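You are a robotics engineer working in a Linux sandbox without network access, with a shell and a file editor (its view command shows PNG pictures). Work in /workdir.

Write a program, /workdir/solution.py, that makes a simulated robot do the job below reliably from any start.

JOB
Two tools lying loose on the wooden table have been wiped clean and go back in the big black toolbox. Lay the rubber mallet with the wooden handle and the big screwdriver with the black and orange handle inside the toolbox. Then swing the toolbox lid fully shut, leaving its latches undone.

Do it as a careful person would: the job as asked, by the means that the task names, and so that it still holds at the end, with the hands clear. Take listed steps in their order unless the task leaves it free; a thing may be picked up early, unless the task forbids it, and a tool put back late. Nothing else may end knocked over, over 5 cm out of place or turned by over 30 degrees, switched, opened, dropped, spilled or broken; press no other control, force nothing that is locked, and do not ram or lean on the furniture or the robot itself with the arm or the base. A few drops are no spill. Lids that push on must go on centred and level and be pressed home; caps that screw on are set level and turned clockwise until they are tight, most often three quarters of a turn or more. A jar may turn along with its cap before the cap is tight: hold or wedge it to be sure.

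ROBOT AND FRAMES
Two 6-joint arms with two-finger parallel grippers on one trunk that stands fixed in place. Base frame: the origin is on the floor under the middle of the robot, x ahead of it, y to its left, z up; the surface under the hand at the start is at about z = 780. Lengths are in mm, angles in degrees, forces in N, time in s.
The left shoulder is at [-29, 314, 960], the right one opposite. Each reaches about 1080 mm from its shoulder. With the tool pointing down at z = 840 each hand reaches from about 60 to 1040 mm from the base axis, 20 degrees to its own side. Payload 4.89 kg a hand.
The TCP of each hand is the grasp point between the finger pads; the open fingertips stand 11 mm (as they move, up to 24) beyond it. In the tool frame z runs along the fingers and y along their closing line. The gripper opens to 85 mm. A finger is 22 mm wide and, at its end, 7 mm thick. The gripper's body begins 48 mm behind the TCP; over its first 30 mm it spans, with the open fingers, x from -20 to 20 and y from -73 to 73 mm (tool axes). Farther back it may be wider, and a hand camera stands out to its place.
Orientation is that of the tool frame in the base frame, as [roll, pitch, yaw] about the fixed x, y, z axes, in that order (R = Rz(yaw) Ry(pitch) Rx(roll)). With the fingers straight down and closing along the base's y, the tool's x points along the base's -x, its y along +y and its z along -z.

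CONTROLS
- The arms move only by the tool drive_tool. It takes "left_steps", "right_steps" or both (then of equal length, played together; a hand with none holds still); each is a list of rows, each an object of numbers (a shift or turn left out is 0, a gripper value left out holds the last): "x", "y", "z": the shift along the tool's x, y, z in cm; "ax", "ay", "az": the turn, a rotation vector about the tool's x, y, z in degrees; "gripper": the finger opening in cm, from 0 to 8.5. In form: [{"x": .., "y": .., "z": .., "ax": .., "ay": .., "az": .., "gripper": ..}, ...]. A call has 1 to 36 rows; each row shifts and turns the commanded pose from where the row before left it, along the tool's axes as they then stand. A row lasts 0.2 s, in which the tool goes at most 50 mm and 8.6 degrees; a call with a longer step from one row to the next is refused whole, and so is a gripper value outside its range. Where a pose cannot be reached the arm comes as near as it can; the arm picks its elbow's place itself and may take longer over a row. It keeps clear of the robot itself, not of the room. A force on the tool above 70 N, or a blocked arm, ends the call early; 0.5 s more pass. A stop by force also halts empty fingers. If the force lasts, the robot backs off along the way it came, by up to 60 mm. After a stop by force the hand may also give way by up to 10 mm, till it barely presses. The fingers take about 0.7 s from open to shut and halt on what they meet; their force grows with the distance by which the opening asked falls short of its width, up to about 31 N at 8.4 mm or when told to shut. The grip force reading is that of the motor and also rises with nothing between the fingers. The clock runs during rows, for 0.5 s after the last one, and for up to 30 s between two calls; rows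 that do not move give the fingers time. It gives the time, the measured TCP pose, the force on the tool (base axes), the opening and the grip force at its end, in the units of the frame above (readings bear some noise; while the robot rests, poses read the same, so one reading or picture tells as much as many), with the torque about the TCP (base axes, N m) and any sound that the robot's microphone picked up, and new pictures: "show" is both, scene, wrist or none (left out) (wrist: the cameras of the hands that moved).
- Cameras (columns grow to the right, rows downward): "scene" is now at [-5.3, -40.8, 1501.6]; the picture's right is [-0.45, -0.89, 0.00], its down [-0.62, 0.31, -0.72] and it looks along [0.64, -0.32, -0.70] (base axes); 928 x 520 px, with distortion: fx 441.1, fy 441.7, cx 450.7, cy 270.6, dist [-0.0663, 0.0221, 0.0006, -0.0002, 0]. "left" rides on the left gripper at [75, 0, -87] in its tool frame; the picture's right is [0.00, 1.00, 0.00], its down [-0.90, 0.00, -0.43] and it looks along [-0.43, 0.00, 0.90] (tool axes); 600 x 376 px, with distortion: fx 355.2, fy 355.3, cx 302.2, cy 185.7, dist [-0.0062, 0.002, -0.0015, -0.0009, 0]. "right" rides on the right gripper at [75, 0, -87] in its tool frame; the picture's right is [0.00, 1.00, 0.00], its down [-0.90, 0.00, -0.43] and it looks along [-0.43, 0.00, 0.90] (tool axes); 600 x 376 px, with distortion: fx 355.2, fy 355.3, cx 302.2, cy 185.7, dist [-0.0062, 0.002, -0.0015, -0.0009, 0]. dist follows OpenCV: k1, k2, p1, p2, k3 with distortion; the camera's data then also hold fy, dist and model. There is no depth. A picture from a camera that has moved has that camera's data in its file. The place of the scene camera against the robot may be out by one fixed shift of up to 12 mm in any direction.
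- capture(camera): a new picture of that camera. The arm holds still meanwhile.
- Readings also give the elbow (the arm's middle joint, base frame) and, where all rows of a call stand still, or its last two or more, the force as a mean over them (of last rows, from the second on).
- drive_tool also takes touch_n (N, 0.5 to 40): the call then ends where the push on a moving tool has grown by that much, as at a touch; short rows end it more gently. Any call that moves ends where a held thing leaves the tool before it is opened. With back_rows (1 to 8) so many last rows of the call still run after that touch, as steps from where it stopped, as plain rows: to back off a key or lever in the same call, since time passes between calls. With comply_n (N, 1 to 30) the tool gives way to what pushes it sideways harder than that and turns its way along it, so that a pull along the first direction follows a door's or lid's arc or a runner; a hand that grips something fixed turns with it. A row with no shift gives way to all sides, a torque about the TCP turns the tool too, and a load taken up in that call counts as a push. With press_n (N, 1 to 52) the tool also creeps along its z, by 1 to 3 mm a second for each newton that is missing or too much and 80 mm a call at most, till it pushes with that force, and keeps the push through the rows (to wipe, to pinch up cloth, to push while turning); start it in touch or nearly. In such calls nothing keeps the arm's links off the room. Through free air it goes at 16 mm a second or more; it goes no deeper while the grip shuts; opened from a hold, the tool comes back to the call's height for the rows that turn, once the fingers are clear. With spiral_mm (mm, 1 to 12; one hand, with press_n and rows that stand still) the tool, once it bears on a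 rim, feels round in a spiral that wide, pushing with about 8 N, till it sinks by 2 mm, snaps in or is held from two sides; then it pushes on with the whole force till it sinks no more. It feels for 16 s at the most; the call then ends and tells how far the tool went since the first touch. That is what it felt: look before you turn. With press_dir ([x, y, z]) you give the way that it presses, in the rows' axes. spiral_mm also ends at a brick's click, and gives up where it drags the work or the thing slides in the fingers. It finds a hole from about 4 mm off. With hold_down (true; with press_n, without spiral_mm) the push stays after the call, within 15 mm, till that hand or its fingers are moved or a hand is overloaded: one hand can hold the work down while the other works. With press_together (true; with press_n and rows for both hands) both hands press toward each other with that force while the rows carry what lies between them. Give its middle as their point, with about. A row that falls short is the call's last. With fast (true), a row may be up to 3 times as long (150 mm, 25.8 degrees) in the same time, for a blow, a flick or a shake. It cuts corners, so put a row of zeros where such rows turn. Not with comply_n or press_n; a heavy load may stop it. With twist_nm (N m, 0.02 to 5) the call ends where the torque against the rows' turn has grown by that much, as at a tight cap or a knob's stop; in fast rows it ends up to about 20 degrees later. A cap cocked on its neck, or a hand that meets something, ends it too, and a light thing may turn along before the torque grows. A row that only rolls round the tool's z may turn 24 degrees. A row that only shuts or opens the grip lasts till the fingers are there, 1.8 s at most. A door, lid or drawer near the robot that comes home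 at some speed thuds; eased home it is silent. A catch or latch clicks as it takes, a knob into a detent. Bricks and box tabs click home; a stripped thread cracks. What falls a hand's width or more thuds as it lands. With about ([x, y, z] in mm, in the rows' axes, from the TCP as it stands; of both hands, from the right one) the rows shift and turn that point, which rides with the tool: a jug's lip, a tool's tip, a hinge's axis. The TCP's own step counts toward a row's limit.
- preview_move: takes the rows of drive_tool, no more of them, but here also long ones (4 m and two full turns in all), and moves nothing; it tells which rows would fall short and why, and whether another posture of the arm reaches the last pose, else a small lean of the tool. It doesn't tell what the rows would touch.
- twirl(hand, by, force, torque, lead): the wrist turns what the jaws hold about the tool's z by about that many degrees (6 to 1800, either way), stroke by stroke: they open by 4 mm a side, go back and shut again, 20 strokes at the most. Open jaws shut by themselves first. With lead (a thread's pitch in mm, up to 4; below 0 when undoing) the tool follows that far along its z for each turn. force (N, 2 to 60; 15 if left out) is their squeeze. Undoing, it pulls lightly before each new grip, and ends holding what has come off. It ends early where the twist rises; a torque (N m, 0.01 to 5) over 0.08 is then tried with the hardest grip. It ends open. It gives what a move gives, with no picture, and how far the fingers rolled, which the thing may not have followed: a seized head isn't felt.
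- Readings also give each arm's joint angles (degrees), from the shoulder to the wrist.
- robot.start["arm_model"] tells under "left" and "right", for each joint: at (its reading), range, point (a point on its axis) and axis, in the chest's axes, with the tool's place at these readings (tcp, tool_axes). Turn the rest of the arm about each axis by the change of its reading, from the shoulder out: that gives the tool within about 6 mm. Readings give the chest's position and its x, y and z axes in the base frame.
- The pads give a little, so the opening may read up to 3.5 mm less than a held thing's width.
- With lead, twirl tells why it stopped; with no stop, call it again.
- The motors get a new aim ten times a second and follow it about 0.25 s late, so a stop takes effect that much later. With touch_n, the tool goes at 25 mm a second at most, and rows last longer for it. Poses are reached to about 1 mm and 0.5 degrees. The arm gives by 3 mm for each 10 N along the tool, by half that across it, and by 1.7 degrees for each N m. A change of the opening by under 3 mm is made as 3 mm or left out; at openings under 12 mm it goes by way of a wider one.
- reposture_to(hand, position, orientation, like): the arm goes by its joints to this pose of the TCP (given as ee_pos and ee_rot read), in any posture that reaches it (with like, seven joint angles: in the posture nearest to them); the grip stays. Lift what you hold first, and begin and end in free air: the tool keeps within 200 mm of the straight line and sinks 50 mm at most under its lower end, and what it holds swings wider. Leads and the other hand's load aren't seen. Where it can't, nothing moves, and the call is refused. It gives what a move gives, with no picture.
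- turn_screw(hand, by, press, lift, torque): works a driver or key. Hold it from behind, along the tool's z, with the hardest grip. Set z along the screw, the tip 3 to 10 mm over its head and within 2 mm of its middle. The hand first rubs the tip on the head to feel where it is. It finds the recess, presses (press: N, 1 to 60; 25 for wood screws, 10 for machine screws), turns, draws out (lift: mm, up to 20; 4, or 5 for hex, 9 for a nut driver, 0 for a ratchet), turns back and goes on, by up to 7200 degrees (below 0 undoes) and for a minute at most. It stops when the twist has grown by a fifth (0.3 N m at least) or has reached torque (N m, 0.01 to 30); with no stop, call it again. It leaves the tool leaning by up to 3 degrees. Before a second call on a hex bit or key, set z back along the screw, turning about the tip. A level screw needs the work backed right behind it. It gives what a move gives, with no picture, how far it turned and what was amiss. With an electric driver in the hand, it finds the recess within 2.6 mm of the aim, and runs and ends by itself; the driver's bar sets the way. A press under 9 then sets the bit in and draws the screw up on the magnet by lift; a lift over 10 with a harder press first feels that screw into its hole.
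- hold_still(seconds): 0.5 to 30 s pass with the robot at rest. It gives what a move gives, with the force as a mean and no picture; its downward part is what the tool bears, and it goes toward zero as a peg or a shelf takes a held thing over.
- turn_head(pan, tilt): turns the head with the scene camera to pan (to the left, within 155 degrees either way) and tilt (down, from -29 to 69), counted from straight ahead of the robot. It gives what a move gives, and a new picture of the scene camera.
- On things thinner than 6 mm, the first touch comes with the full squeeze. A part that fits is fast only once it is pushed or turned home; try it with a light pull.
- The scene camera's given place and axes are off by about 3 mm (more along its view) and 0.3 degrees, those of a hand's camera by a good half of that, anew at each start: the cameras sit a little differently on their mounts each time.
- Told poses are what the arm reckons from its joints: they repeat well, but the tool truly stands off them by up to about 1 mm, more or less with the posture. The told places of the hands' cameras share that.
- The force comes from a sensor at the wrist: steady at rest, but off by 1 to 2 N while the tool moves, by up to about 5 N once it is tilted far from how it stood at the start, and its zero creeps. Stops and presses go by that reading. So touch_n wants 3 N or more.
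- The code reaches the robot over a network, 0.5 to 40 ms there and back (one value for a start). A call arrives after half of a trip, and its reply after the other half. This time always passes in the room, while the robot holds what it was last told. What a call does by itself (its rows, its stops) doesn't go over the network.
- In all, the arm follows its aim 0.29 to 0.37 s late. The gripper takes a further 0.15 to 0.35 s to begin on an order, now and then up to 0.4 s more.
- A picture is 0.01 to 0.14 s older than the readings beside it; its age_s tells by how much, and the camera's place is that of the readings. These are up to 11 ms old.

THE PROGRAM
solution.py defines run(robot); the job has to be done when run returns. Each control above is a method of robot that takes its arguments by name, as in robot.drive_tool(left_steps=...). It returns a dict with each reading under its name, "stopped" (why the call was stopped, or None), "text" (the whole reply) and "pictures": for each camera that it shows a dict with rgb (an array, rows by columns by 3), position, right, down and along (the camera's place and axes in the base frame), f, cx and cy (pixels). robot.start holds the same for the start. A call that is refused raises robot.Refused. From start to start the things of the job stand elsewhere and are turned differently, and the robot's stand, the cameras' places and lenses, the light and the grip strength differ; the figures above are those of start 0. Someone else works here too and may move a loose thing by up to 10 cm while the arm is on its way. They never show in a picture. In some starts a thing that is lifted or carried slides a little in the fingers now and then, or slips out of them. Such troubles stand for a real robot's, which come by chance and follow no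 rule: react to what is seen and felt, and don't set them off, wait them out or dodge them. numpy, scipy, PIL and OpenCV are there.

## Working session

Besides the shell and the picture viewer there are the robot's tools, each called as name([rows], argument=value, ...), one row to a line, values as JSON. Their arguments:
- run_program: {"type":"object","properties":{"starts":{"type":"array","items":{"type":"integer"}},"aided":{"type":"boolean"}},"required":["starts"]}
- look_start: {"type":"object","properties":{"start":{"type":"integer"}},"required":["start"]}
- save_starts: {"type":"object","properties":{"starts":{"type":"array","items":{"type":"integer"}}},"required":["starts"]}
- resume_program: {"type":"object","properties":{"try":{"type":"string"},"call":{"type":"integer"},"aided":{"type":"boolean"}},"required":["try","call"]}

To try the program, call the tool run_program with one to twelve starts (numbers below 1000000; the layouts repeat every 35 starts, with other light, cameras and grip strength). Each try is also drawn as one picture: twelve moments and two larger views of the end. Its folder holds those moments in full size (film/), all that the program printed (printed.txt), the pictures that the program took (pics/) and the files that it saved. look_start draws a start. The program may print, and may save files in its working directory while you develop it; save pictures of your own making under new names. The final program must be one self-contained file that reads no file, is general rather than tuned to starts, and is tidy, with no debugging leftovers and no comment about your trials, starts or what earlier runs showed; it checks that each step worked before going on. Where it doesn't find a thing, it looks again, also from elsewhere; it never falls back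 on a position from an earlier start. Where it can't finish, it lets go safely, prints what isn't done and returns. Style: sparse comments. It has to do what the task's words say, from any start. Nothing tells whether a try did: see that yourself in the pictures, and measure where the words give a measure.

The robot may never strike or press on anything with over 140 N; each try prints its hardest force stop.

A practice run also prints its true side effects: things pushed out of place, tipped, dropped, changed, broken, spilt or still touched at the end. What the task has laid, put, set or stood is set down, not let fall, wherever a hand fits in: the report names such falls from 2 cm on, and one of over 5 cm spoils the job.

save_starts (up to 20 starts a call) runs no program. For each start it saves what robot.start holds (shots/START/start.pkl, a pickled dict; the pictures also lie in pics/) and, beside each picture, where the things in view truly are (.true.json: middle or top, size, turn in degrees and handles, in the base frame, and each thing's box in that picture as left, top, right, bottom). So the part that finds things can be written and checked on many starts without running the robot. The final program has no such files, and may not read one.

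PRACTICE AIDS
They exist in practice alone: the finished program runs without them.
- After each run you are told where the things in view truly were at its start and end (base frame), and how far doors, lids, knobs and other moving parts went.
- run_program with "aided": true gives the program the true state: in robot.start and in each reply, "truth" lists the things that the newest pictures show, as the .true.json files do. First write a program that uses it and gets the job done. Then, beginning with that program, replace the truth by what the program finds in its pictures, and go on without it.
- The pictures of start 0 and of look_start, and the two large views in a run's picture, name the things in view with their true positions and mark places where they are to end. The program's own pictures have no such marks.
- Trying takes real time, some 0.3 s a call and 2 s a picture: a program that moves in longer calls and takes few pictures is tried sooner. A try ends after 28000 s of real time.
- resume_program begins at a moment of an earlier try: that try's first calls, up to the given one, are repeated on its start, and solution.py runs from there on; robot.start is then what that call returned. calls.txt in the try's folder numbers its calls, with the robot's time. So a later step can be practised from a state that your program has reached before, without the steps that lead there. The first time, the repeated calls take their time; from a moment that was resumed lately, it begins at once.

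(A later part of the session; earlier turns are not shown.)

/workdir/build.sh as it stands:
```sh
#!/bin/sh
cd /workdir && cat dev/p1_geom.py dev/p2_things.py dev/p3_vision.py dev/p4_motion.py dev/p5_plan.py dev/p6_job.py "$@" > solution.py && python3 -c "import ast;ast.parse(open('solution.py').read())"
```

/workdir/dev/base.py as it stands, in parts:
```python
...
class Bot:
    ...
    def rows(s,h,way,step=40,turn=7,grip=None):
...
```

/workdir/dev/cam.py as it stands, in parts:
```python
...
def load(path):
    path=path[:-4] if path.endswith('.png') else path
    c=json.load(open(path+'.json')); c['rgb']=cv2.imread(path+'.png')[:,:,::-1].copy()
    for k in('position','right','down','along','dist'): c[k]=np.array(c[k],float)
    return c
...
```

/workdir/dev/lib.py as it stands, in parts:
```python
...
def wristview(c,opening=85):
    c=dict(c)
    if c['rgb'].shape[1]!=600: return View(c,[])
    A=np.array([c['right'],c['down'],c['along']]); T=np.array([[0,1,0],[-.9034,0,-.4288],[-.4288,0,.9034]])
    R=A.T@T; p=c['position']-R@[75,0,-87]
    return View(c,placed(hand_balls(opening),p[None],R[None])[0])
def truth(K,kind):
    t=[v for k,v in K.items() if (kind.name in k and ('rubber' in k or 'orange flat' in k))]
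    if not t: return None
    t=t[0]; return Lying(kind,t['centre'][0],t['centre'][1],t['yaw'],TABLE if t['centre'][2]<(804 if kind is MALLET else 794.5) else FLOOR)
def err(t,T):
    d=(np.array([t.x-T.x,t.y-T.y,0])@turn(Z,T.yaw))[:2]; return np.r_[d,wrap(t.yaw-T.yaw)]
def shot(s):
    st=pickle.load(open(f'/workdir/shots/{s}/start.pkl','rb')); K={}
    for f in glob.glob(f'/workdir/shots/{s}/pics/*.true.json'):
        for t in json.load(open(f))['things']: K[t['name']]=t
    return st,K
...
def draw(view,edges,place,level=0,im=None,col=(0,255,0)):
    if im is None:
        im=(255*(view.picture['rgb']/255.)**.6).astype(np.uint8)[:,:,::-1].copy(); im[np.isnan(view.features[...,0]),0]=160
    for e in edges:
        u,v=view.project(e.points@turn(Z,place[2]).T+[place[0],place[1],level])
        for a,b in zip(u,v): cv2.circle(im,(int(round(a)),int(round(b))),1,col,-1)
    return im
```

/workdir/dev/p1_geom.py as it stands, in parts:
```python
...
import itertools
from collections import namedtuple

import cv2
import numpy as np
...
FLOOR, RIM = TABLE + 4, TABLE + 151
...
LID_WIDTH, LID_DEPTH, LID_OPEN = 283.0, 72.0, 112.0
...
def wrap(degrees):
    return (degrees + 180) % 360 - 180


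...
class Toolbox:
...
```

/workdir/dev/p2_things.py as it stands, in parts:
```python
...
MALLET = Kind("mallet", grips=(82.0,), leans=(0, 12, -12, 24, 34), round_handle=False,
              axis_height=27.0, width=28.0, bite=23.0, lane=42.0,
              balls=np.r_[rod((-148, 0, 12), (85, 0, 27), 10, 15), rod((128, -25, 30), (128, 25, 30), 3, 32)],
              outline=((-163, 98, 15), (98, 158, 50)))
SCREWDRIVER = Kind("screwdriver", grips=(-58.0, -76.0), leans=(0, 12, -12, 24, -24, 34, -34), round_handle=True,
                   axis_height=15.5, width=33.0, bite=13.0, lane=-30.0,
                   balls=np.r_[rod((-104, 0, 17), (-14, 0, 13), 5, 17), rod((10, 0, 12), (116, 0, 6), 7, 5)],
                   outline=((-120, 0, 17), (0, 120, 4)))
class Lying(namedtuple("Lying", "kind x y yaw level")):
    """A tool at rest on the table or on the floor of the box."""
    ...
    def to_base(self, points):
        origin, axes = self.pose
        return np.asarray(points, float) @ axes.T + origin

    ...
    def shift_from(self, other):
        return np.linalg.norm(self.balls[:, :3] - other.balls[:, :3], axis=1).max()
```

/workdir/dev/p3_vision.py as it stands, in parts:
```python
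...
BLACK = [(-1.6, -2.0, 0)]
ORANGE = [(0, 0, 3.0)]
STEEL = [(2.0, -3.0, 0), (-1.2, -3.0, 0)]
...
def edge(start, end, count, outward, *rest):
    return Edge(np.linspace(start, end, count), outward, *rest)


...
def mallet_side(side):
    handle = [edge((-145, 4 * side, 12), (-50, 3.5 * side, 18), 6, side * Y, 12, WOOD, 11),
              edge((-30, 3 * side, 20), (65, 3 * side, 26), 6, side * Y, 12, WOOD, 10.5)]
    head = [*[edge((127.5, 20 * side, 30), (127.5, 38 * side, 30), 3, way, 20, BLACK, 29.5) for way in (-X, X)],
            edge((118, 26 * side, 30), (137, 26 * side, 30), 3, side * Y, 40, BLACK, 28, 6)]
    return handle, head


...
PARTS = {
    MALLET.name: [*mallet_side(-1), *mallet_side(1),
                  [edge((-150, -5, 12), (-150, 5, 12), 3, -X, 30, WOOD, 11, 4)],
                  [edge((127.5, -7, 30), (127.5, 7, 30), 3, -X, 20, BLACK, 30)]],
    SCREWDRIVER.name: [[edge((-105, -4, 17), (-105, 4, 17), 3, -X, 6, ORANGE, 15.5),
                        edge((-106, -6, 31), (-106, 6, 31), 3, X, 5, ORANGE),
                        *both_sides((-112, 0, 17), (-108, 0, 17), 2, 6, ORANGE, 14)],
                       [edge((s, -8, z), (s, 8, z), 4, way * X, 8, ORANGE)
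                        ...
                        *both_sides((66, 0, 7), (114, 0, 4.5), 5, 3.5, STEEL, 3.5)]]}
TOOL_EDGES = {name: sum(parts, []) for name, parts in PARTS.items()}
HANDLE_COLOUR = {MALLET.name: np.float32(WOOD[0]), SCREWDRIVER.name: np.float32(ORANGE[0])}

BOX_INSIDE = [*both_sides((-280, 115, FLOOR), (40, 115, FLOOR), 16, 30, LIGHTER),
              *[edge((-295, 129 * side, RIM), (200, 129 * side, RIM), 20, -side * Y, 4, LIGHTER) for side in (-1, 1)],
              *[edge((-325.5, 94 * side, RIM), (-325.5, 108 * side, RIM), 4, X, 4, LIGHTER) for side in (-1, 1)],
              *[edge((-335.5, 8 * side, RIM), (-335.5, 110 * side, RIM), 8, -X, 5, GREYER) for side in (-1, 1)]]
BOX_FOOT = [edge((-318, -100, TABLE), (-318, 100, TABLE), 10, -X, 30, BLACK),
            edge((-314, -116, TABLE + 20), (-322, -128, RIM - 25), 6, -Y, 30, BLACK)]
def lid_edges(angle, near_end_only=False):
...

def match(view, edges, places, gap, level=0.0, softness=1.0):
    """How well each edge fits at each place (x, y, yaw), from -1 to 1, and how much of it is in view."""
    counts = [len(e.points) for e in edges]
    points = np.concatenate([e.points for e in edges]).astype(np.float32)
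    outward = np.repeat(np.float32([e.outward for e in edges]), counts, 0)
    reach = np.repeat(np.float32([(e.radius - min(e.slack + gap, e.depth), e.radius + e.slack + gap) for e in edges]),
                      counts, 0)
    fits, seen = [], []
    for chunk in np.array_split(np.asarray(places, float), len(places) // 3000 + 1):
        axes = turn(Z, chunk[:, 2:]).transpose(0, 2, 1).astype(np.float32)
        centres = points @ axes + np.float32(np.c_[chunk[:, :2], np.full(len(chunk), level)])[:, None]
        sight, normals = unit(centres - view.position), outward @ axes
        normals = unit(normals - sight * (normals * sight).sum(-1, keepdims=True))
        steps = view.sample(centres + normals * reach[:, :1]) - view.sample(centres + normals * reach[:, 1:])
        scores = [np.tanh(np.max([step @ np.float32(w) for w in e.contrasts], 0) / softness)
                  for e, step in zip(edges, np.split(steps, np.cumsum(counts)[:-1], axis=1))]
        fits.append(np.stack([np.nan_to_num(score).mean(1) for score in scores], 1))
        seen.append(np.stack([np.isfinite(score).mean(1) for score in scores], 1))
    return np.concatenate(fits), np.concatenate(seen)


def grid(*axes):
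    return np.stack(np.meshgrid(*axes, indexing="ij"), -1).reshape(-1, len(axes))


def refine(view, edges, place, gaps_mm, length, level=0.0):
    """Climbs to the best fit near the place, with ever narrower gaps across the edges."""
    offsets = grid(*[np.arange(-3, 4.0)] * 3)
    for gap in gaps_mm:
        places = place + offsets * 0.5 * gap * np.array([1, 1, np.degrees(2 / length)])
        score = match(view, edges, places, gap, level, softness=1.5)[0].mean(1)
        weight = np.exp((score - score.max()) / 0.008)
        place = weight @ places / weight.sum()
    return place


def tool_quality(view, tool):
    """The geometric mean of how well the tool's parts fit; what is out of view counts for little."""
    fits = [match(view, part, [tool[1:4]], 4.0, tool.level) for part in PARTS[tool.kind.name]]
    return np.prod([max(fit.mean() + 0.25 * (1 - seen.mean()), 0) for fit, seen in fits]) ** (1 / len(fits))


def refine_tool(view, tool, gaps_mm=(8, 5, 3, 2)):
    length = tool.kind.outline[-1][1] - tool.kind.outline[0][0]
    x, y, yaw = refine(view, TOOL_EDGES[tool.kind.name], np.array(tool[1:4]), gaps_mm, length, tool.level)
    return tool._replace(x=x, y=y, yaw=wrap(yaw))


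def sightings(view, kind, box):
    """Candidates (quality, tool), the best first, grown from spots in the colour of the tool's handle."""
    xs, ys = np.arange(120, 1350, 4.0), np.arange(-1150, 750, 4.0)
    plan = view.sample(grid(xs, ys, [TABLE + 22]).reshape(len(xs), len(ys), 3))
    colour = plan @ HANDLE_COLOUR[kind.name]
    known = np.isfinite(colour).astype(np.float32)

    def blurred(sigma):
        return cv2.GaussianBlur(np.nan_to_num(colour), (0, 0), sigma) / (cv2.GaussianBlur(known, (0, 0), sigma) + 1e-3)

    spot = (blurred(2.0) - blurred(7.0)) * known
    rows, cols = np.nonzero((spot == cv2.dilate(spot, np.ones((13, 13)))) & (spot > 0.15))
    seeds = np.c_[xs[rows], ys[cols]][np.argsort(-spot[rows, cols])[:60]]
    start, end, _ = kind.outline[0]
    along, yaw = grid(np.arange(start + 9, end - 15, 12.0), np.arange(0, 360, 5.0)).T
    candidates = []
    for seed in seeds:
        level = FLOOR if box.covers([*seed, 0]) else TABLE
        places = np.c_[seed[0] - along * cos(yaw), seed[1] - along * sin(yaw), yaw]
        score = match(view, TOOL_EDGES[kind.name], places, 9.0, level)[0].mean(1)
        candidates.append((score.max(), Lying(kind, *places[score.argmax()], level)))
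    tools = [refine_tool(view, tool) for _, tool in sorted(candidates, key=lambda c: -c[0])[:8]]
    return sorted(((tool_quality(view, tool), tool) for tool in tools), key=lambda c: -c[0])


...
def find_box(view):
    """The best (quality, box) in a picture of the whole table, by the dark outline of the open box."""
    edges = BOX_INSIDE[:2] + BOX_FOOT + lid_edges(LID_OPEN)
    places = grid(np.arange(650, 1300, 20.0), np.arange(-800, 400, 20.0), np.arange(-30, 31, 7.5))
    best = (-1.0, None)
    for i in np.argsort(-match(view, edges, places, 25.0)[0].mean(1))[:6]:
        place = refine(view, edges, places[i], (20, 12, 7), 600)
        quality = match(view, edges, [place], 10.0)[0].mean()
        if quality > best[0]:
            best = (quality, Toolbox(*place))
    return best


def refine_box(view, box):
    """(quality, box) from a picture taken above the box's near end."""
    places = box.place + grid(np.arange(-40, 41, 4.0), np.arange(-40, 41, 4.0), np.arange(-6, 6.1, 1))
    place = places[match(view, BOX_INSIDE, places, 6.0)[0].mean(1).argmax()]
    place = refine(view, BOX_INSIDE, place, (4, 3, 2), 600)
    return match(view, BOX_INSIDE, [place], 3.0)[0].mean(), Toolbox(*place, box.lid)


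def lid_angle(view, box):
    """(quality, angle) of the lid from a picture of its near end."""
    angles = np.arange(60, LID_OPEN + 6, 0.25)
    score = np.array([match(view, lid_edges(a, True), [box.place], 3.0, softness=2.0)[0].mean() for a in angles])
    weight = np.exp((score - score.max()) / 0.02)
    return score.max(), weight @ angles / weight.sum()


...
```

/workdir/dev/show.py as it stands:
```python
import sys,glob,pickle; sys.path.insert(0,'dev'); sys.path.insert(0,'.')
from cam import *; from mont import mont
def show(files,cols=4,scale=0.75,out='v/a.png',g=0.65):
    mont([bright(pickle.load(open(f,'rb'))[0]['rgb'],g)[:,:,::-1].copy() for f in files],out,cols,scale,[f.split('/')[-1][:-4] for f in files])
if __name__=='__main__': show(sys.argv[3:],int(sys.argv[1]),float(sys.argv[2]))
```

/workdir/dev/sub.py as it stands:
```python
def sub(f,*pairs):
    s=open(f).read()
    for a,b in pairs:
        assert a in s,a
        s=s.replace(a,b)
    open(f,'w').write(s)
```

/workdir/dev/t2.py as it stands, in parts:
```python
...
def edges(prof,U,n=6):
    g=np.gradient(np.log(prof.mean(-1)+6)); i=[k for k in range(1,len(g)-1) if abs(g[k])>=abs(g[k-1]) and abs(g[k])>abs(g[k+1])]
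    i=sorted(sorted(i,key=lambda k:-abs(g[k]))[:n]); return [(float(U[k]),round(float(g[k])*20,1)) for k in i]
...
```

View /workdir/v/a.png

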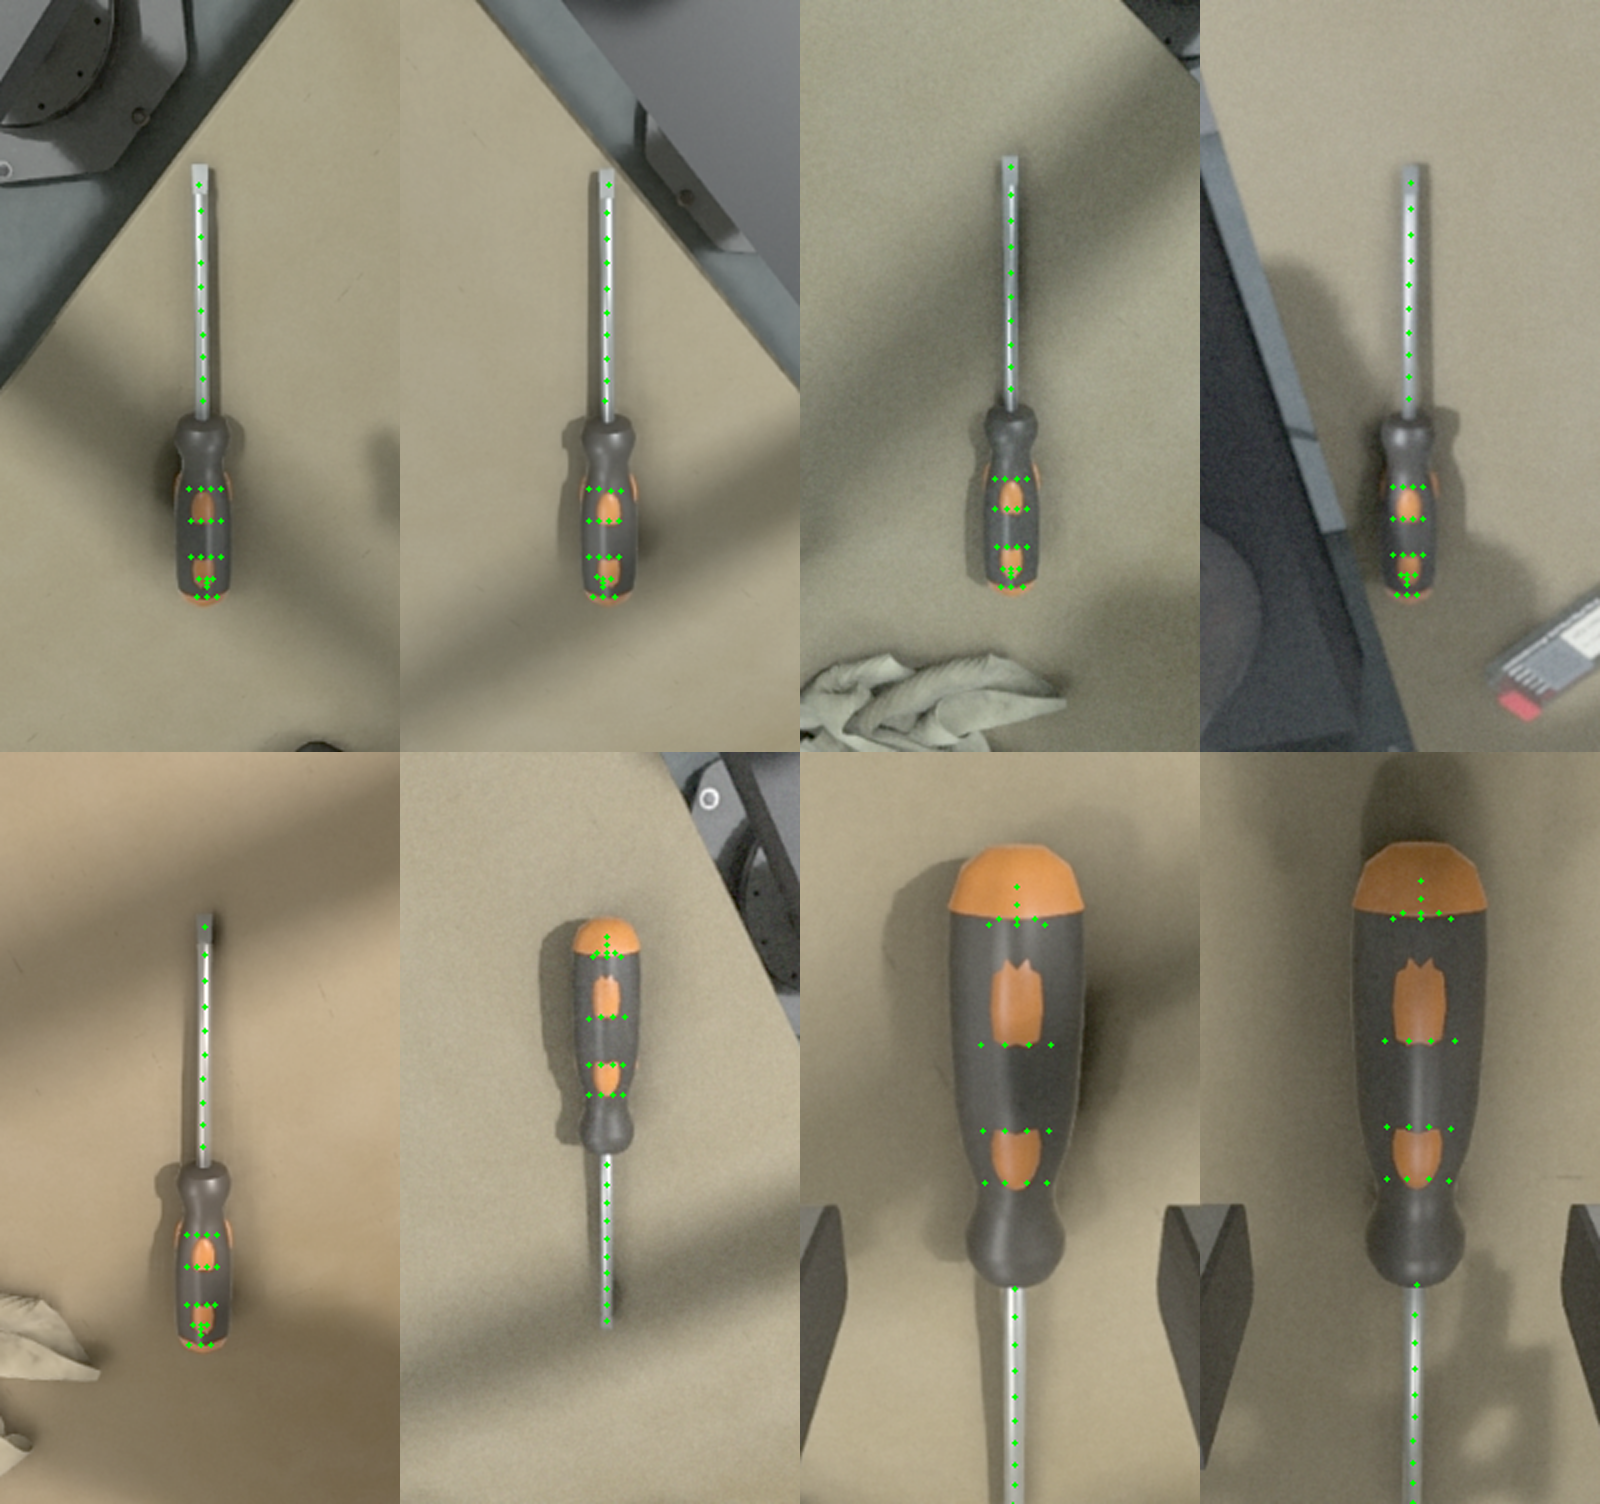

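```bash
cd /workdir && cat > dev/t19.py <<'E'
exec(open('dev/lib.py').read())
import re
from multiprocessing import Pool
np.set_printoptions(precision=2)
KINDS={'mallet':MALLET,'screwdriver':SCREWDRIVER}
def dataset(pats):
    D=[]
    for d in sorted(sum([glob.glob(f'runs/{p}_*') for p in pats],[])):
        s=int(d.split('start')[1]); 
        if not os.path.exists(f'shots/{s}'): continue
        st,K=shot(s); state={n:truth(K,k) for n,k in KINDS.items()}; box=K['toolbox'].get('top',K['toolbox'].get('centre'))[:2]
        L=open(d+'/log.txt').read().split('\n'); ctx=None; count={}
        for i,l in enumerate(L):
            m=re.match(r'\s*bring  (\w+) .*goal \w+\((.*?)\)',l)
            if m: state[m.group(1)]=Lying(KINDS[m.group(1)],*map(float,m.group(2).split(',')))
            if 'swing_lid' in l: break
            if re.match(r'\s*inspect  ',l): ctx='close-'+l.split()[1].split('(')[0]
            if re.match(r'\s*take  ',l): ctx='take'
            if re.match(r'\s*(take|inspect) ->',l): ctx=None
            m=re.match(r'\s*pic (\d+) ?(\w*)',l)
            if m and ctx!='take':
                tag=ctx or m.group(2) or ('box' if 'refine_box' in L[i+1] else 'right')
                count[tag]=count.get(tag,0)+1
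                if count[tag]<=4: D.append((f'{d}/p{int(m.group(1)):02d}.pkl',tag,{n:(t and tuple(t[1:])) for n,t in state.items()},box))
    return D
def job(a):
    f,tag,state,box=a; v=wristview(pickle.load(open(f,'rb'))[0]); out=[]
    for n,kind in KINDS.items():
        if n not in WHICH or (tag.startswith('close') and not tag.endswith(n)) or not state[n]: continue
        T=Lying(kind,*state[n]); vis=match(v,TOOL_EDGES[n],[T[1:4]],4.,T.level)[1].mean()
        L=sightings(v,kind,Toolbox(*box,0))
        tr=[(q,err(t,T)) for q,t in L if t.shift_from(T)<22]; fa=[q for q,t in L if t.shift_from(T)>=22]
        out.append((n,tag+('-in' if T.level==FLOOR else ''),f[5:-4],vis,tr[0] if tr else None,fa[0] if fa else 0))
    return out
WHICH=sys.argv[1].split(',')
if __name__=='__main__':
  with Pool(2) as p: R=sum(p.map(job,dataset(sys.argv[2:])),[])
  for key in sorted({r[:2] for r in R}):
    r=[a for a in R if a[:2]==key]; t=[a[4] for a in r if a[4] and a[3]>.7]
    print(key,'false',np.sort([a[5] for a in r])[::-1][:4],'miss',[a[2] for a in r if a[3]>.7 and not a[4]][:6])
    if t: e=np.array([a[1] for a in t]); print('    true',len(t),np.sort([a[0] for a in t])[:8],'err',e.mean(0),e.std(0),np.abs(e).max(0))
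E
nproc; time python3 dev/t19.py mallet,screwdriver 008 009
```

```text
2
('mallet', 'box') false [0.46 0.46 0.44 0.44] miss []
('mallet', 'box-in') false [0.48 0.46 0.46 0.44] miss ['008_start2/p07', '009_start10/p07', '009_start10/p19', '009_start10/p36', '009_start11/p07', '009_start11/p12']
    true 23 [0.   0.71 0.71 0.72 0.72 0.72 0.72 0.72] err [1.96 2.98 0.63] [4.36 0.82 0.43] [21.41  4.48  1.56]
('mallet', 'close-mallet') false [0.48 0.48 0.47 0.46] miss []
    true 14 [0.73 0.74 0.77 0.78 0.82 0.84 0.85 0.85] err [ 0.52  1.74 -0.07] [1.07 1.39 0.32] [2.63 3.86 0.73]
('mallet', 'close-mallet-in') false [0.47 0.46 0.45 0.45] miss ['009_start14/p08', '009_start14/p12', '009_start7/p14']
    true 11 [0.   0.66 0.67 0.7  0.7  0.7  0.71 0.71] err [2.13 1.83 0.35] [5.87 1.72 0.33] [20.5   4.19  0.87]
('mallet', 'right') false [0.48 0.47 0.46 0.46] miss []
    true 14 [0.75 0.76 0.76 0.77 0.78 0.78 0.79 0.8 ] err [-0.89  0.57 -0.45] [2.84 2.28 0.37] [4.18 5.57 1.34]
('mallet', 'right-in') false [0.48 0.47 0.46 0.46] miss []
    true 7 [0.48 0.56 0.57 0.59 0.6  0.61 0.62] err [2.28 0.64 0.33] [1.97 3.38 0.16] [5.74 4.82 0.5 ]
('mallet', 'scene') false [0.57 0.54 0.49 0.48] miss []
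    true 14 [0.7  0.71 0.72 0.73 0.74 0.74 0.74 0.74] err [ 7.7   0.57 -0.63] [4.13 3.98 0.24] [17.55  7.16  1.18]
('mallet', 'scene-in') false [0.53 0.5  0.49 0.48] miss ['009_start14/p16', '009_start3/p21', '009_start7/p23', '009_start7/p25', '009_start8/p22']
    true 14 [0.   0.37 0.4  0.48 0.5  0.51 0.52 0.52] err [ 8.62 -4.21 -1.23] [6.86 3.85 1.63] [17.78 10.64  4.8 ]
('screwdriver', 'box') false [0.42 0.42 0.41 0.41] miss []
('screwdriver', 'box-in') false [0.41 0.41 0.41 0.41] miss []
    true 18 [0.65 0.66 0.67 0.67 0.67 0.68 0.73 0.74] err [ 0.35 -1.41  0.23] [1.17 4.66 0.67] [2.25 7.88 1.34]
('screwdriver', 'close-screwdriver') false [0.36 0.32 0.31 0.31] miss []
    true 32 [0.48 0.48 0.49 0.49 0.49 0.49 0.5  0.5 ] err [-1.03  0.95 -0.07] [1.86 2.14 0.46] [4.21 4.57 0.95]
('screwdriver', 'right') false [0.56 0.5  0.48 0.45] miss []
    true 23 [0.59 0.61 0.61 0.61 0.66 0.67 0.68 0.68] err [-0.46  0.01 -0.08] [2.07 1.6  0.49] [4.38 2.66 1.15]
('screwdriver', 'right-in') false [0.48 0.4  0.38] miss []
    true 1 [0.64] err [-5.23  2.53 -0.13] [0. 0. 0.] [5.23 2.53 0.13]
('screwdriver', 'scene') false [0.56 0.56 0.55 0.54] miss ['009_start12/p01', '009_start12/p12', '009_start12/p23']
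    true 27 [0.6  0.6  0.64 0.64 0.64 0.64 0.65 0.65] err [-1.31 -1.1  -0.03] [2.98 4.26 0.41] [ 8.82 11.16  0.88]
('screwdriver', 'scene-in') false [0.51 0.51 0.46] miss ['009_start7/p18', '009_start7/p23', '009_start7/p25']
real	1m7.436s
user	2m8.001s
sys	0m0.447s
```

```bash
cd /workdir && cp dev/p3_vision.py dev/p3_old.py && python3 - <<'E'
import sys; sys.path.insert(0,'dev')
from sub import sub
sub('dev/p3_vision.py',
('''def refine(view, edges, place, gaps_mm, length, level=0.0):
    """Climbs to the best fit near the place, with ever narrower gaps across the edges."""
    offsets = grid(*[np.arange(-3, 4.0)] * 3)
    for gap in gaps_mm:
        places = place + offsets * 0.5 * gap * np.array([1, 1, np.degrees(2 / length)])
        score = match(view, edges, places, gap, level, softness=1.5)[0].mean(1)
''','''def refine(fit, place, gaps_mm, length):
    """Climbs to the best fit near the place, with ever narrower gaps across the edges."""
    offsets = grid(*[np.arange(-3, 4.0)] * 3)
    for gap in gaps_mm:
        places = place + offsets * 0.5 * gap * np.array([1, 1, np.degrees(2 / length)])
        score = fit(places, gap, softness=1.5)
'''),
('''def tool_quality(view, tool):
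    """The geometric mean of how well the tool's parts fit; what is out of view counts for little."""
    fits = [match(view, part, [tool[1:4]], 4.0, tool.level) for part in PARTS[tool.kind.name]]
    return np.prod([max(fit.mean() + 0.25 * (1 - seen.mean()), 0) for fit, seen in fits]) ** (1 / len(fits))


def refine_tool(view, tool, gaps_mm=(8, 5, 3, 2)):
    length = tool.kind.outline[-1][1] - tool.kind.outline[0][0]
    x, y, yaw = refine(view, TOOL_EDGES[tool.kind.name], np.array(tool[1:4]), gaps_mm, length, tool.level)
    return tool._replace(x=x, y=y, yaw=wrap(yaw))
''','''def outline_fit(view, edges, places, gap, softness=1.0):
    return match(view, edges, places, gap, 0.0, softness)[0].mean(1)


def tool_fit(view, kind, level, places, gap, softness=1.0):
    """The geometric mean of how well the tool's parts fit; what is out of view counts for little."""
    parts = PARTS[kind.name]
    fit, seen = match(view, sum(parts, []), places, gap, level, softness)
    fits = np.split(fit + 0.25 * (1 - seen), np.cumsum([len(part) for part in parts])[:-1], axis=1)
    return np.prod([np.maximum(part.mean(1), 0.01) for part in fits], 0) ** (1 / len(parts))
'''),
('''        score = match(view, TOOL_EDGES[kind.name], places, 9.0, level)[0].mean(1)
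        candidates.append((score.max(), Lying(kind, *places[score.argmax()], level)))
    tools = [refine_tool(view, tool) for _, tool in sorted(candidates, key=lambda c: -c[0])[:8]]
    return sorted(((tool_quality(view, tool), tool) for tool in tools), key=lambda c: -c[0])
''','''        score = tool_fit(view, kind, level, places, 9.0)
        candidates.append((score.max(), places[score.argmax()], level))
    found = []
    for _, place, level in sorted(candidates, key=lambda c: -c[0])[:8]:
        fit = partial(tool_fit, view, kind, level)
        x, y, yaw = refine(fit, place, (8, 5, 3, 2), kind.outline[-1][1] - start)
        found.append((fit([(x, y, yaw)], 4.0)[0], Lying(kind, x, y, wrap(yaw), level)))
    return sorted(found, key=lambda c: -c[0])
'''),
('''TOOL_EDGES = {name: sum(parts, []) for name, parts in PARTS.items()}
''',''),
('''    edges = BOX_INSIDE[:2] + BOX_FOOT + lid_edges(LID_OPEN)
''','''    fit = partial(outline_fit, view, BOX_INSIDE[:2] + BOX_FOOT + lid_edges(LID_OPEN))
'''),
('''    best = (-1.0, None)
    for i in np.argsort(-match(view, edges, places, 25.0)[0].mean(1))[:6]:
        place = refine(view, edges, places[i], (20, 12, 7), 600)
        quality = match(view, edges, [place], 10.0)[0].mean()
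        if quality > best[0]:
            best = (quality, Toolbox(*place))
    return best
''','''    places = [refine(fit, place, (20, 12, 7), 600) for place in places[np.argsort(-fit(places, 25.0))[:6]]]
    quality = fit(places, 10.0)
    return quality.max(), Toolbox(*places[quality.argmax()])
'''),
('''    place = places[match(view, BOX_INSIDE, places, 6.0)[0].mean(1).argmax()]
    place = refine(view, BOX_INSIDE, place, (4, 3, 2), 600)
    return match(view, BOX_INSIDE, [place], 3.0)[0].mean(), Toolbox(*place, box.lid)
''','''    fit = partial(outline_fit, view, BOX_INSIDE)
    place = refine(fit, places[fit(places, 6.0).argmax()], (4, 3, 2), 600)
    return fit([place], 3.0)[0], Toolbox(*place, box.lid)
'''),
('''match(view, lid_edges(a, True), [box.place], 3.0, softness=2.0)[0].mean() for a''','''outline_fit(view, lid_edges(a, True), [box.place], 3.0, softness=2.0)[0] for a'''),
('''def match(view, edges, places, gap, level=0.0, softness=1.0):''','''def match(view, edges, places, gap, level, softness):'''),
('''(-108, 0, 17), 2, 6, ORANGE, 14)''','''(-108, 0, 17), 2, 6, ORANGE + BLACK, 14)'''),
)
sub('dev/p1_geom.py',('from collections import namedtuple\n','from collections import namedtuple\nfrom functools import partial\n'))
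sub('dev/lib.py',("np.set_printoptions","TOOL_EDGES={n:sum(p,[]) for n,p in PARTS.items()}\nnp.set_printoptions"))
sub('dev/t19.py',("4.,T.level)[1]","4.,T.level,1.)[1]"))
sub('dev/t9.py',("4.,T.level)[1]","4.,T.level,1.)[1]"))
E
time python3 dev/t19.py mallet,screwdriver 008 009
```

```text
('mallet', 'box') false [0.5  0.46 0.46 0.45] miss []
('mallet', 'box-in') false [0.62 0.61 0.61 0.61] miss ['008_start2/p07', '008_start2/p12', '008_start2/p13', '009_start0/p07', '009_start10/p07', '009_start10/p19']
    true 23 [0.7  0.7  0.71 0.71 0.71 0.72 0.72 0.72] err [0.98 3.35 0.71] [1.33 0.81 0.42] [2.79 5.05 1.68]
('mallet', 'close-mallet') false [0.48 0.48 0.46 0.45] miss []
    true 14 [0.74 0.75 0.78 0.78 0.83 0.84 0.85 0.85] err [ 0.69  1.72 -0.2 ] [1.06 1.34 0.35] [2.45 3.68 0.96]
('mallet', 'close-mallet-in') false [0.57 0.57 0.56 0.56] miss ['008_start2/p08', '009_start10/p08', '009_start10/p37', '009_start14/p08', '009_start14/p12', '009_start16/p14']
    true 7 [0.69 0.7  0.7  0.71 0.72 0.72 0.73] err [0.4  1.99 0.55] [0.92 1.87 0.47] [2.02 4.29 1.48]
('mallet', 'right') false [0.49 0.48 0.48 0.46] miss []
    true 14 [0.75 0.76 0.76 0.77 0.78 0.78 0.78 0.8 ] err [-0.65  0.6  -0.48] [2.82 2.28 0.38] [4.54 5.6  1.39]
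('mallet', 'right-in') false [0.5  0.49 0.47 0.46] miss []
    true 7 [0.56 0.57 0.58 0.59 0.61 0.62 0.62] err [1.81 1.   0.7 ] [1.68 3.18 0.65] [4.14 4.63 2.18]
('mallet', 'scene') false [0.57 0.54 0.51 0.51] miss []
    true 14 [0.69 0.71 0.72 0.73 0.74 0.75 0.75 0.75] err [ 8.37  0.85 -0.37] [4.28 3.92 0.27] [18.89  7.42  0.95]
('mallet', 'scene-in') false [0.53 0.52 0.52 0.51] miss ['009_start10/p21', '009_start14/p16', '009_start3/p21', '009_start7/p23', '009_start7/p25', '009_start8/p22']
    true 13 [0.41 0.44 0.48 0.52 0.53 0.53 0.53 0.53] err [ 7.76 -4.47 -1.11] [7.63 4.44 1.7 ] [18.07 11.28  4.03]
('screwdriver', 'box') false [0.53 0.52 0.51 0.51] miss []
('screwdriver', 'box-in') false [0.52 0.5  0.5  0.5 ] miss []
    true 18 [0.65 0.66 0.67 0.67 0.67 0.68 0.73 0.74] err [ 0.43 -1.37  0.19] [1.2  4.7  0.64] [2.35 8.02 1.22]
('screwdriver', 'close-screwdriver') false [0.44 0.38 0.37 0.36] miss []
    true 32 [0.69 0.69 0.7  0.7  0.7  0.7  0.71 0.71] err [-1.06  0.79  0.07] [1.87 2.14 0.23] [4.43 3.79 0.49]
('screwdriver', 'right') false [0.57 0.5  0.47 0.43] miss []
    true 23 [0.58 0.63 0.63 0.69 0.69 0.69 0.69 0.7 ] err [-0.43 -0.08 -0.  ] [2.22 1.65 0.43] [4.45 2.71 1.21]
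('screwdriver', 'right-in') false [0.5  0.42 0.41] miss []
    true 1 [0.64] err [-4.46  2.5  -0.11] [0. 0. 0.] [4.46 2.5  0.11]
('screwdriver', 'scene') false [0.56 0.56 0.55 0.54] miss ['009_start12/p01', '009_start12/p12', '009_start12/p23']
    true 27 [0.65 0.65 0.65 0.65 0.66 0.66 0.66 0.66] err [-1.06 -1.06 -0.07] [2.87 4.28 0.48] [ 8.6  11.19  0.88]
('screwdriver', 'scene-in') false [0.52 0.51 0.46] miss ['009_start7/p18', '009_start7/p23', '009_start7/p25']
real	1m12.398s
user	2m17.146s
sys	0m0.299s
```

```bash
cd /workdir && cat > dev/t18.py <<'E'
exec(open('dev/lib.py').read())
np.set_printoptions(precision=2)
ims=[]
for f in ('009_start14/p07','009_start14/p08','008_start2/p07','009_start0/p07'):
    c=pickle.load(open(f'runs/{f}.pkl','rb'))[0]; v=wristview(c)
    st,K=shot(int(f.split('start')[1].split('/')[0])); box=Toolbox(*K['toolbox'].get('top',K['toolbox'].get('centre'))[:2],0)
    L=sightings(v,MALLET,box); q,t=L[0]; print(f,[(round(q,2),np.round(t[1:4])) for q,t in L[:4]])
    for d in (0,-6,-12,-18,-24,-30):
        p=[*t.to_base([d,0,0])[:2],t.yaw]
        print(d,match(v,TOOL_EDGES['mallet'],[p],4.,t.level,1.)[0][0],[float('%.2f'%tool_fit(v,MALLET,t.level,[p],g)[0]) for g in (9.,4.)])
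    im=draw(v,TOOL_EDGES['mallet'],t[1:4],t.level); ims.append(cv2.resize(im[:,200:400],None,fx=2,fy=2,interpolation=cv2.INTER_CUBIC))
cv2.imwrite('v/a.png',np.hstack(ims[:4]))
E
python3 dev/t18.py
```

```text
009_start14/p07 [(np.float64(0.61), array([ 756., -400., -177.])), (np.float64(0.61), array([ 756., -400., -177.])), (np.float64(0.41), array([ 827., -118., -164.])), (np.float64(0.41), array([ 758., -271.,  180.]))]
0 [0.48 0.92 0.6  0.99 0.95 0.76 0.95 0.42 0.99 0.96 0.22 0.6 ] [0.77, 0.61]
-6 [ 0.45  0.92  0.09  0.68  0.94  0.75  0.96 -0.24  0.1   0.94  0.66 -0.29] [0.36, 0.29]
-12 [ 0.41  0.92 -0.62  0.1   0.86  0.74  0.96 -0.35  0.21  0.91  0.91 -0.56] [0.44, 0.23]
-18 [ 0.36  0.91  0.02  0.03  0.74  0.68  0.96  0.53 -0.15  0.86  0.9   0.96] [0.39, 0.61]
-24 [0.32 0.91 0.62 0.05 0.49 0.66 0.96 0.19 0.16 0.78 0.79 0.91] [0.36, 0.61]
-30 [ 0.28  0.9   0.01  0.09  0.23  0.67  0.96  0.02 -0.42  0.76  0.44  0.13] [0.27, 0.27]
009_start14/p08 [(np.float64(0.56), array([ 756., -401., -177.])), (np.float64(0.56), array([ 756., -401., -177.])), (np.float64(0.45), array([ 840., -170.,  152.])), (np.float64(0.45), array([ 835., -169.,  174.]))]
0 [0.03 0.93 0.65 0.97 0.93 0.61 0.96 0.32 0.96 0.93 0.23 0.58] [0.69, 0.56]
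-6 [ 0.01  0.92  0.09  0.55  0.9   0.54  0.96 -0.23  0.03  0.86  0.71 -0.32] [0.33, 0.26]
-12 [-0.    0.9  -0.65  0.05  0.77  0.53  0.96 -0.37 -0.01  0.77  0.88 -0.61] [0.17, 0.17]
-18 [-0.02  0.88 -0.28  0.09  0.57  0.51  0.96  0.55 -0.18  0.66  0.85  0.81] [0.37, 0.46]
-24 [-0.02  0.86  0.65  0.1   0.24  0.43  0.96  0.45 -0.13  0.56  0.72  0.98] [0.35, 0.52]
-30 [-0.03  0.83  0.03 -0.21  0.01  0.43  0.96  0.03 -0.57  0.54  0.42  0.21] [0.21, 0.12]
008_start2/p07 [(np.float64(0.57), array([ 756., -411., -177.])), (np.float64(0.57), array([ 756., -411., -177.])), (np.float64(0.43), array([ 970., -153.,  156.])), (np.float64(0.42), array([ 829., -122., -164.]))]
0 [0.29 0.92 0.64 0.98 0.93 0.74 0.95 0.48 0.97 0.93 0.17 0.6 ] [0.76, 0.57]
-6 [ 0.25  0.92  0.41  0.31  0.92  0.67  0.96 -0.19 -0.03  0.91  0.39 -0.02] [0.39, 0.25]
-12 [ 0.22  0.91 -0.64  0.03  0.9   0.65  0.96 -0.39  0.18  0.92  0.8  -0.6 ] [0.56, 0.21]
-18 [ 0.18  0.9  -0.22  0.05  0.8   0.64  0.96  0.52 -0.01  0.9   0.86  0.88] [0.62, 0.56]
-24 [ 0.14  0.89  0.61 -0.12  0.65  0.57  0.96  0.32 -0.12  0.82  0.82  0.97] [0.65, 0.59]
-30 [ 0.13  0.87  0.03  0.08  0.47  0.55  0.96  0.02 -0.1   0.79  0.62  0.17] [0.57, 0.35]
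009_start0/p07 [(np.float64(0.58), array([ 807., -408., -176.])), (np.float64(0.58), array([ 807., -409., -176.])), (np.float64(0.43), array([ 884., -181.,  149.])), (np.float64(0.43), array([ 884., -181.,  149.]))]
0 [0.2  0.91 0.6  0.98 0.95 0.54 0.94 0.41 0.96 0.94 0.21 0.67] [0.78, 0.58]
-6 [ 0.15  0.91  0.45  0.84  0.94  0.45  0.95 -0.15  0.09  0.91  0.36  0.02] [0.51, 0.29]
-12 [ 0.12  0.9  -0.51 -0.12  0.92  0.43  0.95 -0.38 -0.11  0.91  0.66 -0.62] [0.58, 0.18]
-18 [ 0.11  0.89 -0.4  -0.01  0.84  0.41  0.95  0.49 -0.14  0.88  0.73  0.85] [0.57, 0.48]
-24 [ 0.07  0.87  0.57  0.03  0.75  0.33  0.94  0.29 -0.05  0.83  0.69  0.97] [0.63, 0.56]
-30 [ 0.05  0.85  0.16 -0.    0.51  0.31  0.93  0.03  0.01  0.78  0.52  0.29] [0.5, 0.37]
```

View /workdir/v/a.png

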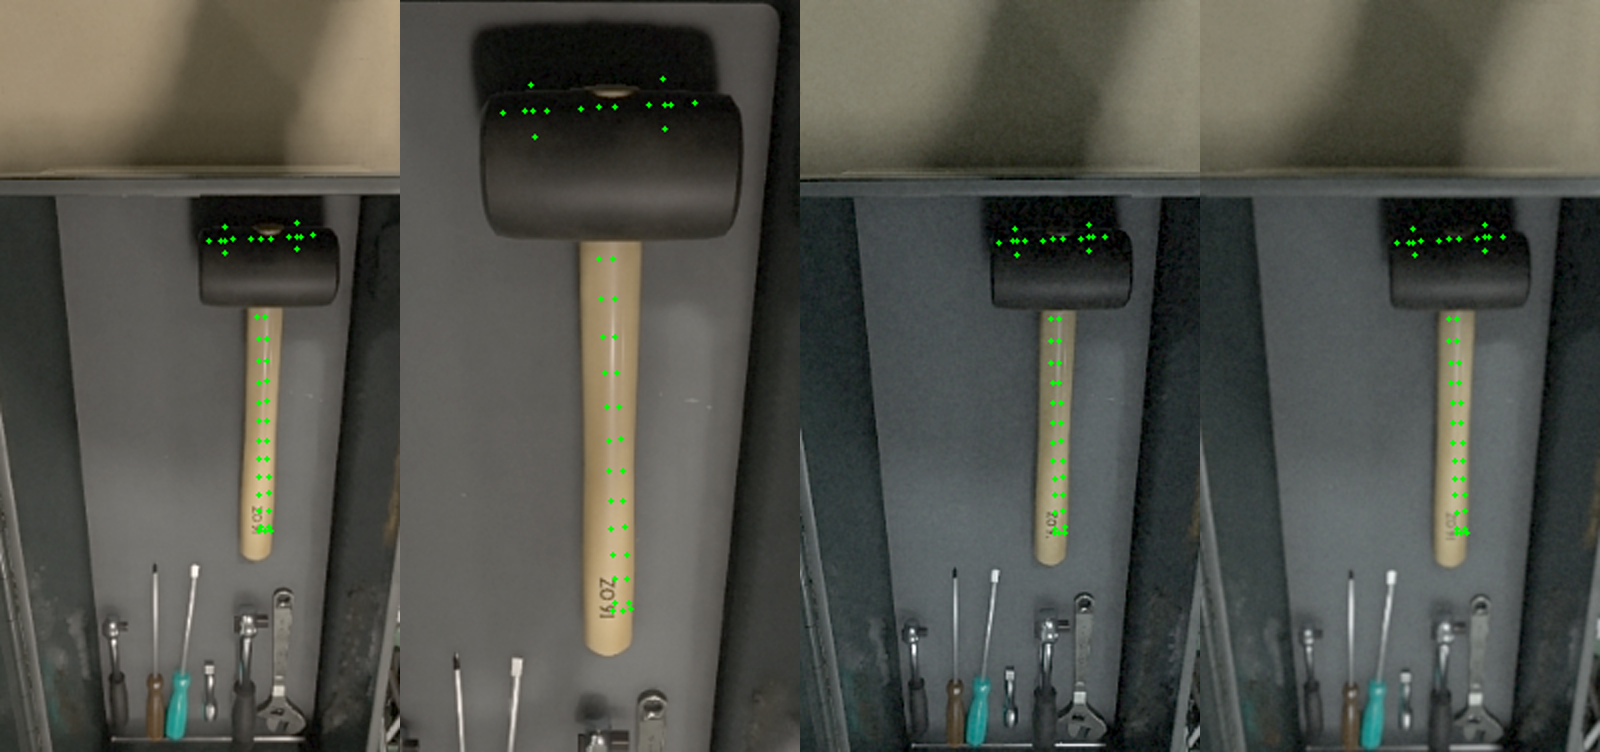

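```bash
cd /workdir && python3 - <<'E'
import sys; sys.path.insert(0,'dev')
from sub import sub
sub('dev/p3_vision.py',
('''    head = [*[edge((127.5, 20 * side, 30), (127.5, 38 * side, 30), 3, way, 20, BLACK, 29.5) for way in (-X, X)],
''','''    head = [*[edge((127.5, 20 * side, 30), (127.5, 38 * side, 30), 3, way * X, 20, BLACK, 29.5, slack)
              for way, slack in ((-1, 0), (1, 25))],
'''),
('''3, -X, 20, BLACK, 30)]]''','''3, -X, 20, RUBBER, 30)]]'''),
('''ORANGE = [''','''RUBBER = [(-0.3, -3.0, 0)]
ORANGE = ['''),
)
E
time python3 dev/t19.py mallet 008 009
```

```text
('mallet', 'box') false [0.53 0.53 0.52 0.51] miss []
('mallet', 'box-in') false [0.54 0.54 0.54 0.53] miss []
    true 42 [0.83 0.83 0.83 0.83 0.84 0.84 0.84 0.85] err [2.18 2.05 0.63] [1.2  2.21 0.32] [4.29 5.19 1.4 ]
('mallet', 'close-mallet') false [0.48 0.48 0.48 0.48] miss []
    true 14 [0.64 0.68 0.68 0.69 0.75 0.75 0.76 0.77] err [ 1.04  1.69 -0.26] [1.34 1.29 0.35] [3.58 3.57 1.04]
('mallet', 'close-mallet-in') false [0.5  0.5  0.49 0.49] miss []
    true 14 [0.66 0.71 0.75 0.75 0.75 0.77 0.8  0.83] err [0.96 1.   0.32] [0.86 2.16 0.21] [2.33 4.09 0.62]
('mallet', 'right') false [0.46 0.46 0.44 0.44] miss []
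    true 14 [0.75 0.75 0.75 0.77 0.78 0.79 0.79 0.8 ] err [ 1.03  0.65 -0.42] [2.43 2.27 0.35] [5.5  5.62 1.26]
('mallet', 'right-in') false [0.48 0.47 0.47 0.46] miss []
    true 7 [0.61 0.63 0.65 0.67 0.69 0.7  0.7 ] err [3.63 0.5  0.13] [2.25 3.47 0.31] [7.36 4.87 0.46]
('mallet', 'scene') false [0.73 0.59 0.57 0.51] miss ['009_start11/p01']
    true 13 [0.71 0.72 0.74 0.74 0.74 0.75 0.75 0.75] err [ 9.37  0.79 -0.27] [3.34 3.96 0.31] [16.37  7.51  0.96]
('mallet', 'scene-in') false [0.54 0.52 0.52 0.51] miss ['009_start12/p23', '009_start14/p16', '009_start7/p18', '009_start7/p23', '009_start8/p22']
    true 14 [0.3  0.37 0.41 0.42 0.46 0.46 0.47 0.5 ] err [ 4.46 -5.12 -2.63] [7.01 3.71 1.76] [15.18 11.81  6.52]
real	0m57.560s
user	1m48.809s
sys	0m0.550s
```

```bash
cd /workdir && cat > dev/t20.py <<'E'
import sys; sys.argv=[sys.argv[0]]+sys.argv[1:]
__name__='x'; exec(open('dev/t19.py').read())
n=WHICH[0]; kind=KINDS[n]; rows={}
for f,tag,state,box in dataset(sys.argv[2:]):
    if not state[n] or (tag.startswith('close') and not tag.endswith(n)): continue
    v=wristview(pickle.load(open(f,'rb'))[0]); T=Lying(kind,*state[n])
    if match(v,TOOL_EDGES[n],[T[1:4]],4.,T.level,1.)[1].mean()<.9: continue
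    p=refine(partial(tool_fit,v,kind,T.level),np.array(T[1:4]),(8,5,3,2),300)
    rows.setdefault(tag+('-in' if T.level==FLOOR else ''),[]).append(match(v,TOOL_EDGES[n],[p],4.,T.level,1.)[0][0])
for k,r in sorted(rows.items()): r=np.array(r); print(k,len(r)); print('  mean',r.mean(0)); print('  min ',r.min(0))
E
python3 dev/t20.py mallet 008 009; python3 dev/show.py 4 0.65 runs/009_start{0,3,5,7,8,10,11,12,14,15,16,17}/p04.pkl
```

```text
box-in 42
  mean [0.95 0.95 0.53 0.96 0.68 0.95 0.97 0.49 0.94 0.74 0.96 0.86]
  min  [0.93 0.94 0.39 0.94 0.35 0.93 0.95 0.38 0.91 0.61 0.96 0.82]
close-mallet 7
  mean [0.9  0.93 0.68 0.82 0.89 0.81 0.82 0.87 0.8  0.92 0.61 0.88]
  min  [0.73 0.87 0.17 0.   0.84 0.73 0.73 0.63 0.   0.83 0.49 0.85]
close-mallet-in 14
  mean [0.95 0.96 0.65 0.56 0.29 0.96 0.96 0.58 0.54 0.59 0.96 0.89]
  min  [ 0.95  0.95  0.59  0.   -0.21  0.95  0.95  0.53  0.    0.5   0.95  0.89]
right 14
  mean [0.89 0.9  0.66 0.9  0.68 0.79 0.82 0.72 0.92 0.85 0.71 0.8 ]
  min  [ 0.82  0.79 -0.01  0.61  0.43  0.69  0.75  0.53  0.6   0.71  0.57  0.72]
right-in 7
  mean [0.92 0.94 0.42 0.57 0.06 0.91 0.95 0.49 0.52 0.08 0.96 0.83]
  min  [ 0.9   0.92  0.32  0.26 -0.1   0.89  0.92  0.35  0.31 -0.12  0.95  0.81]
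scene 14
  mean [0.59 0.66 0.82 0.96 0.78 0.72 0.75 0.82 0.94 0.87 0.67 0.8 ]
  min  [0.49 0.48 0.6  0.9  0.58 0.56 0.59 0.53 0.61 0.75 0.46 0.71]
scene-in 19
  mean [ 0.73  0.86 -0.05  0.09  0.85  0.69  0.78  0.29  0.05 -0.01  0.82  0.63]
  min  [ 0.28  0.59 -0.29 -0.26  0.78  0.04  0.54 -0.19 -0.61 -0.54  0.29  0.23]
```

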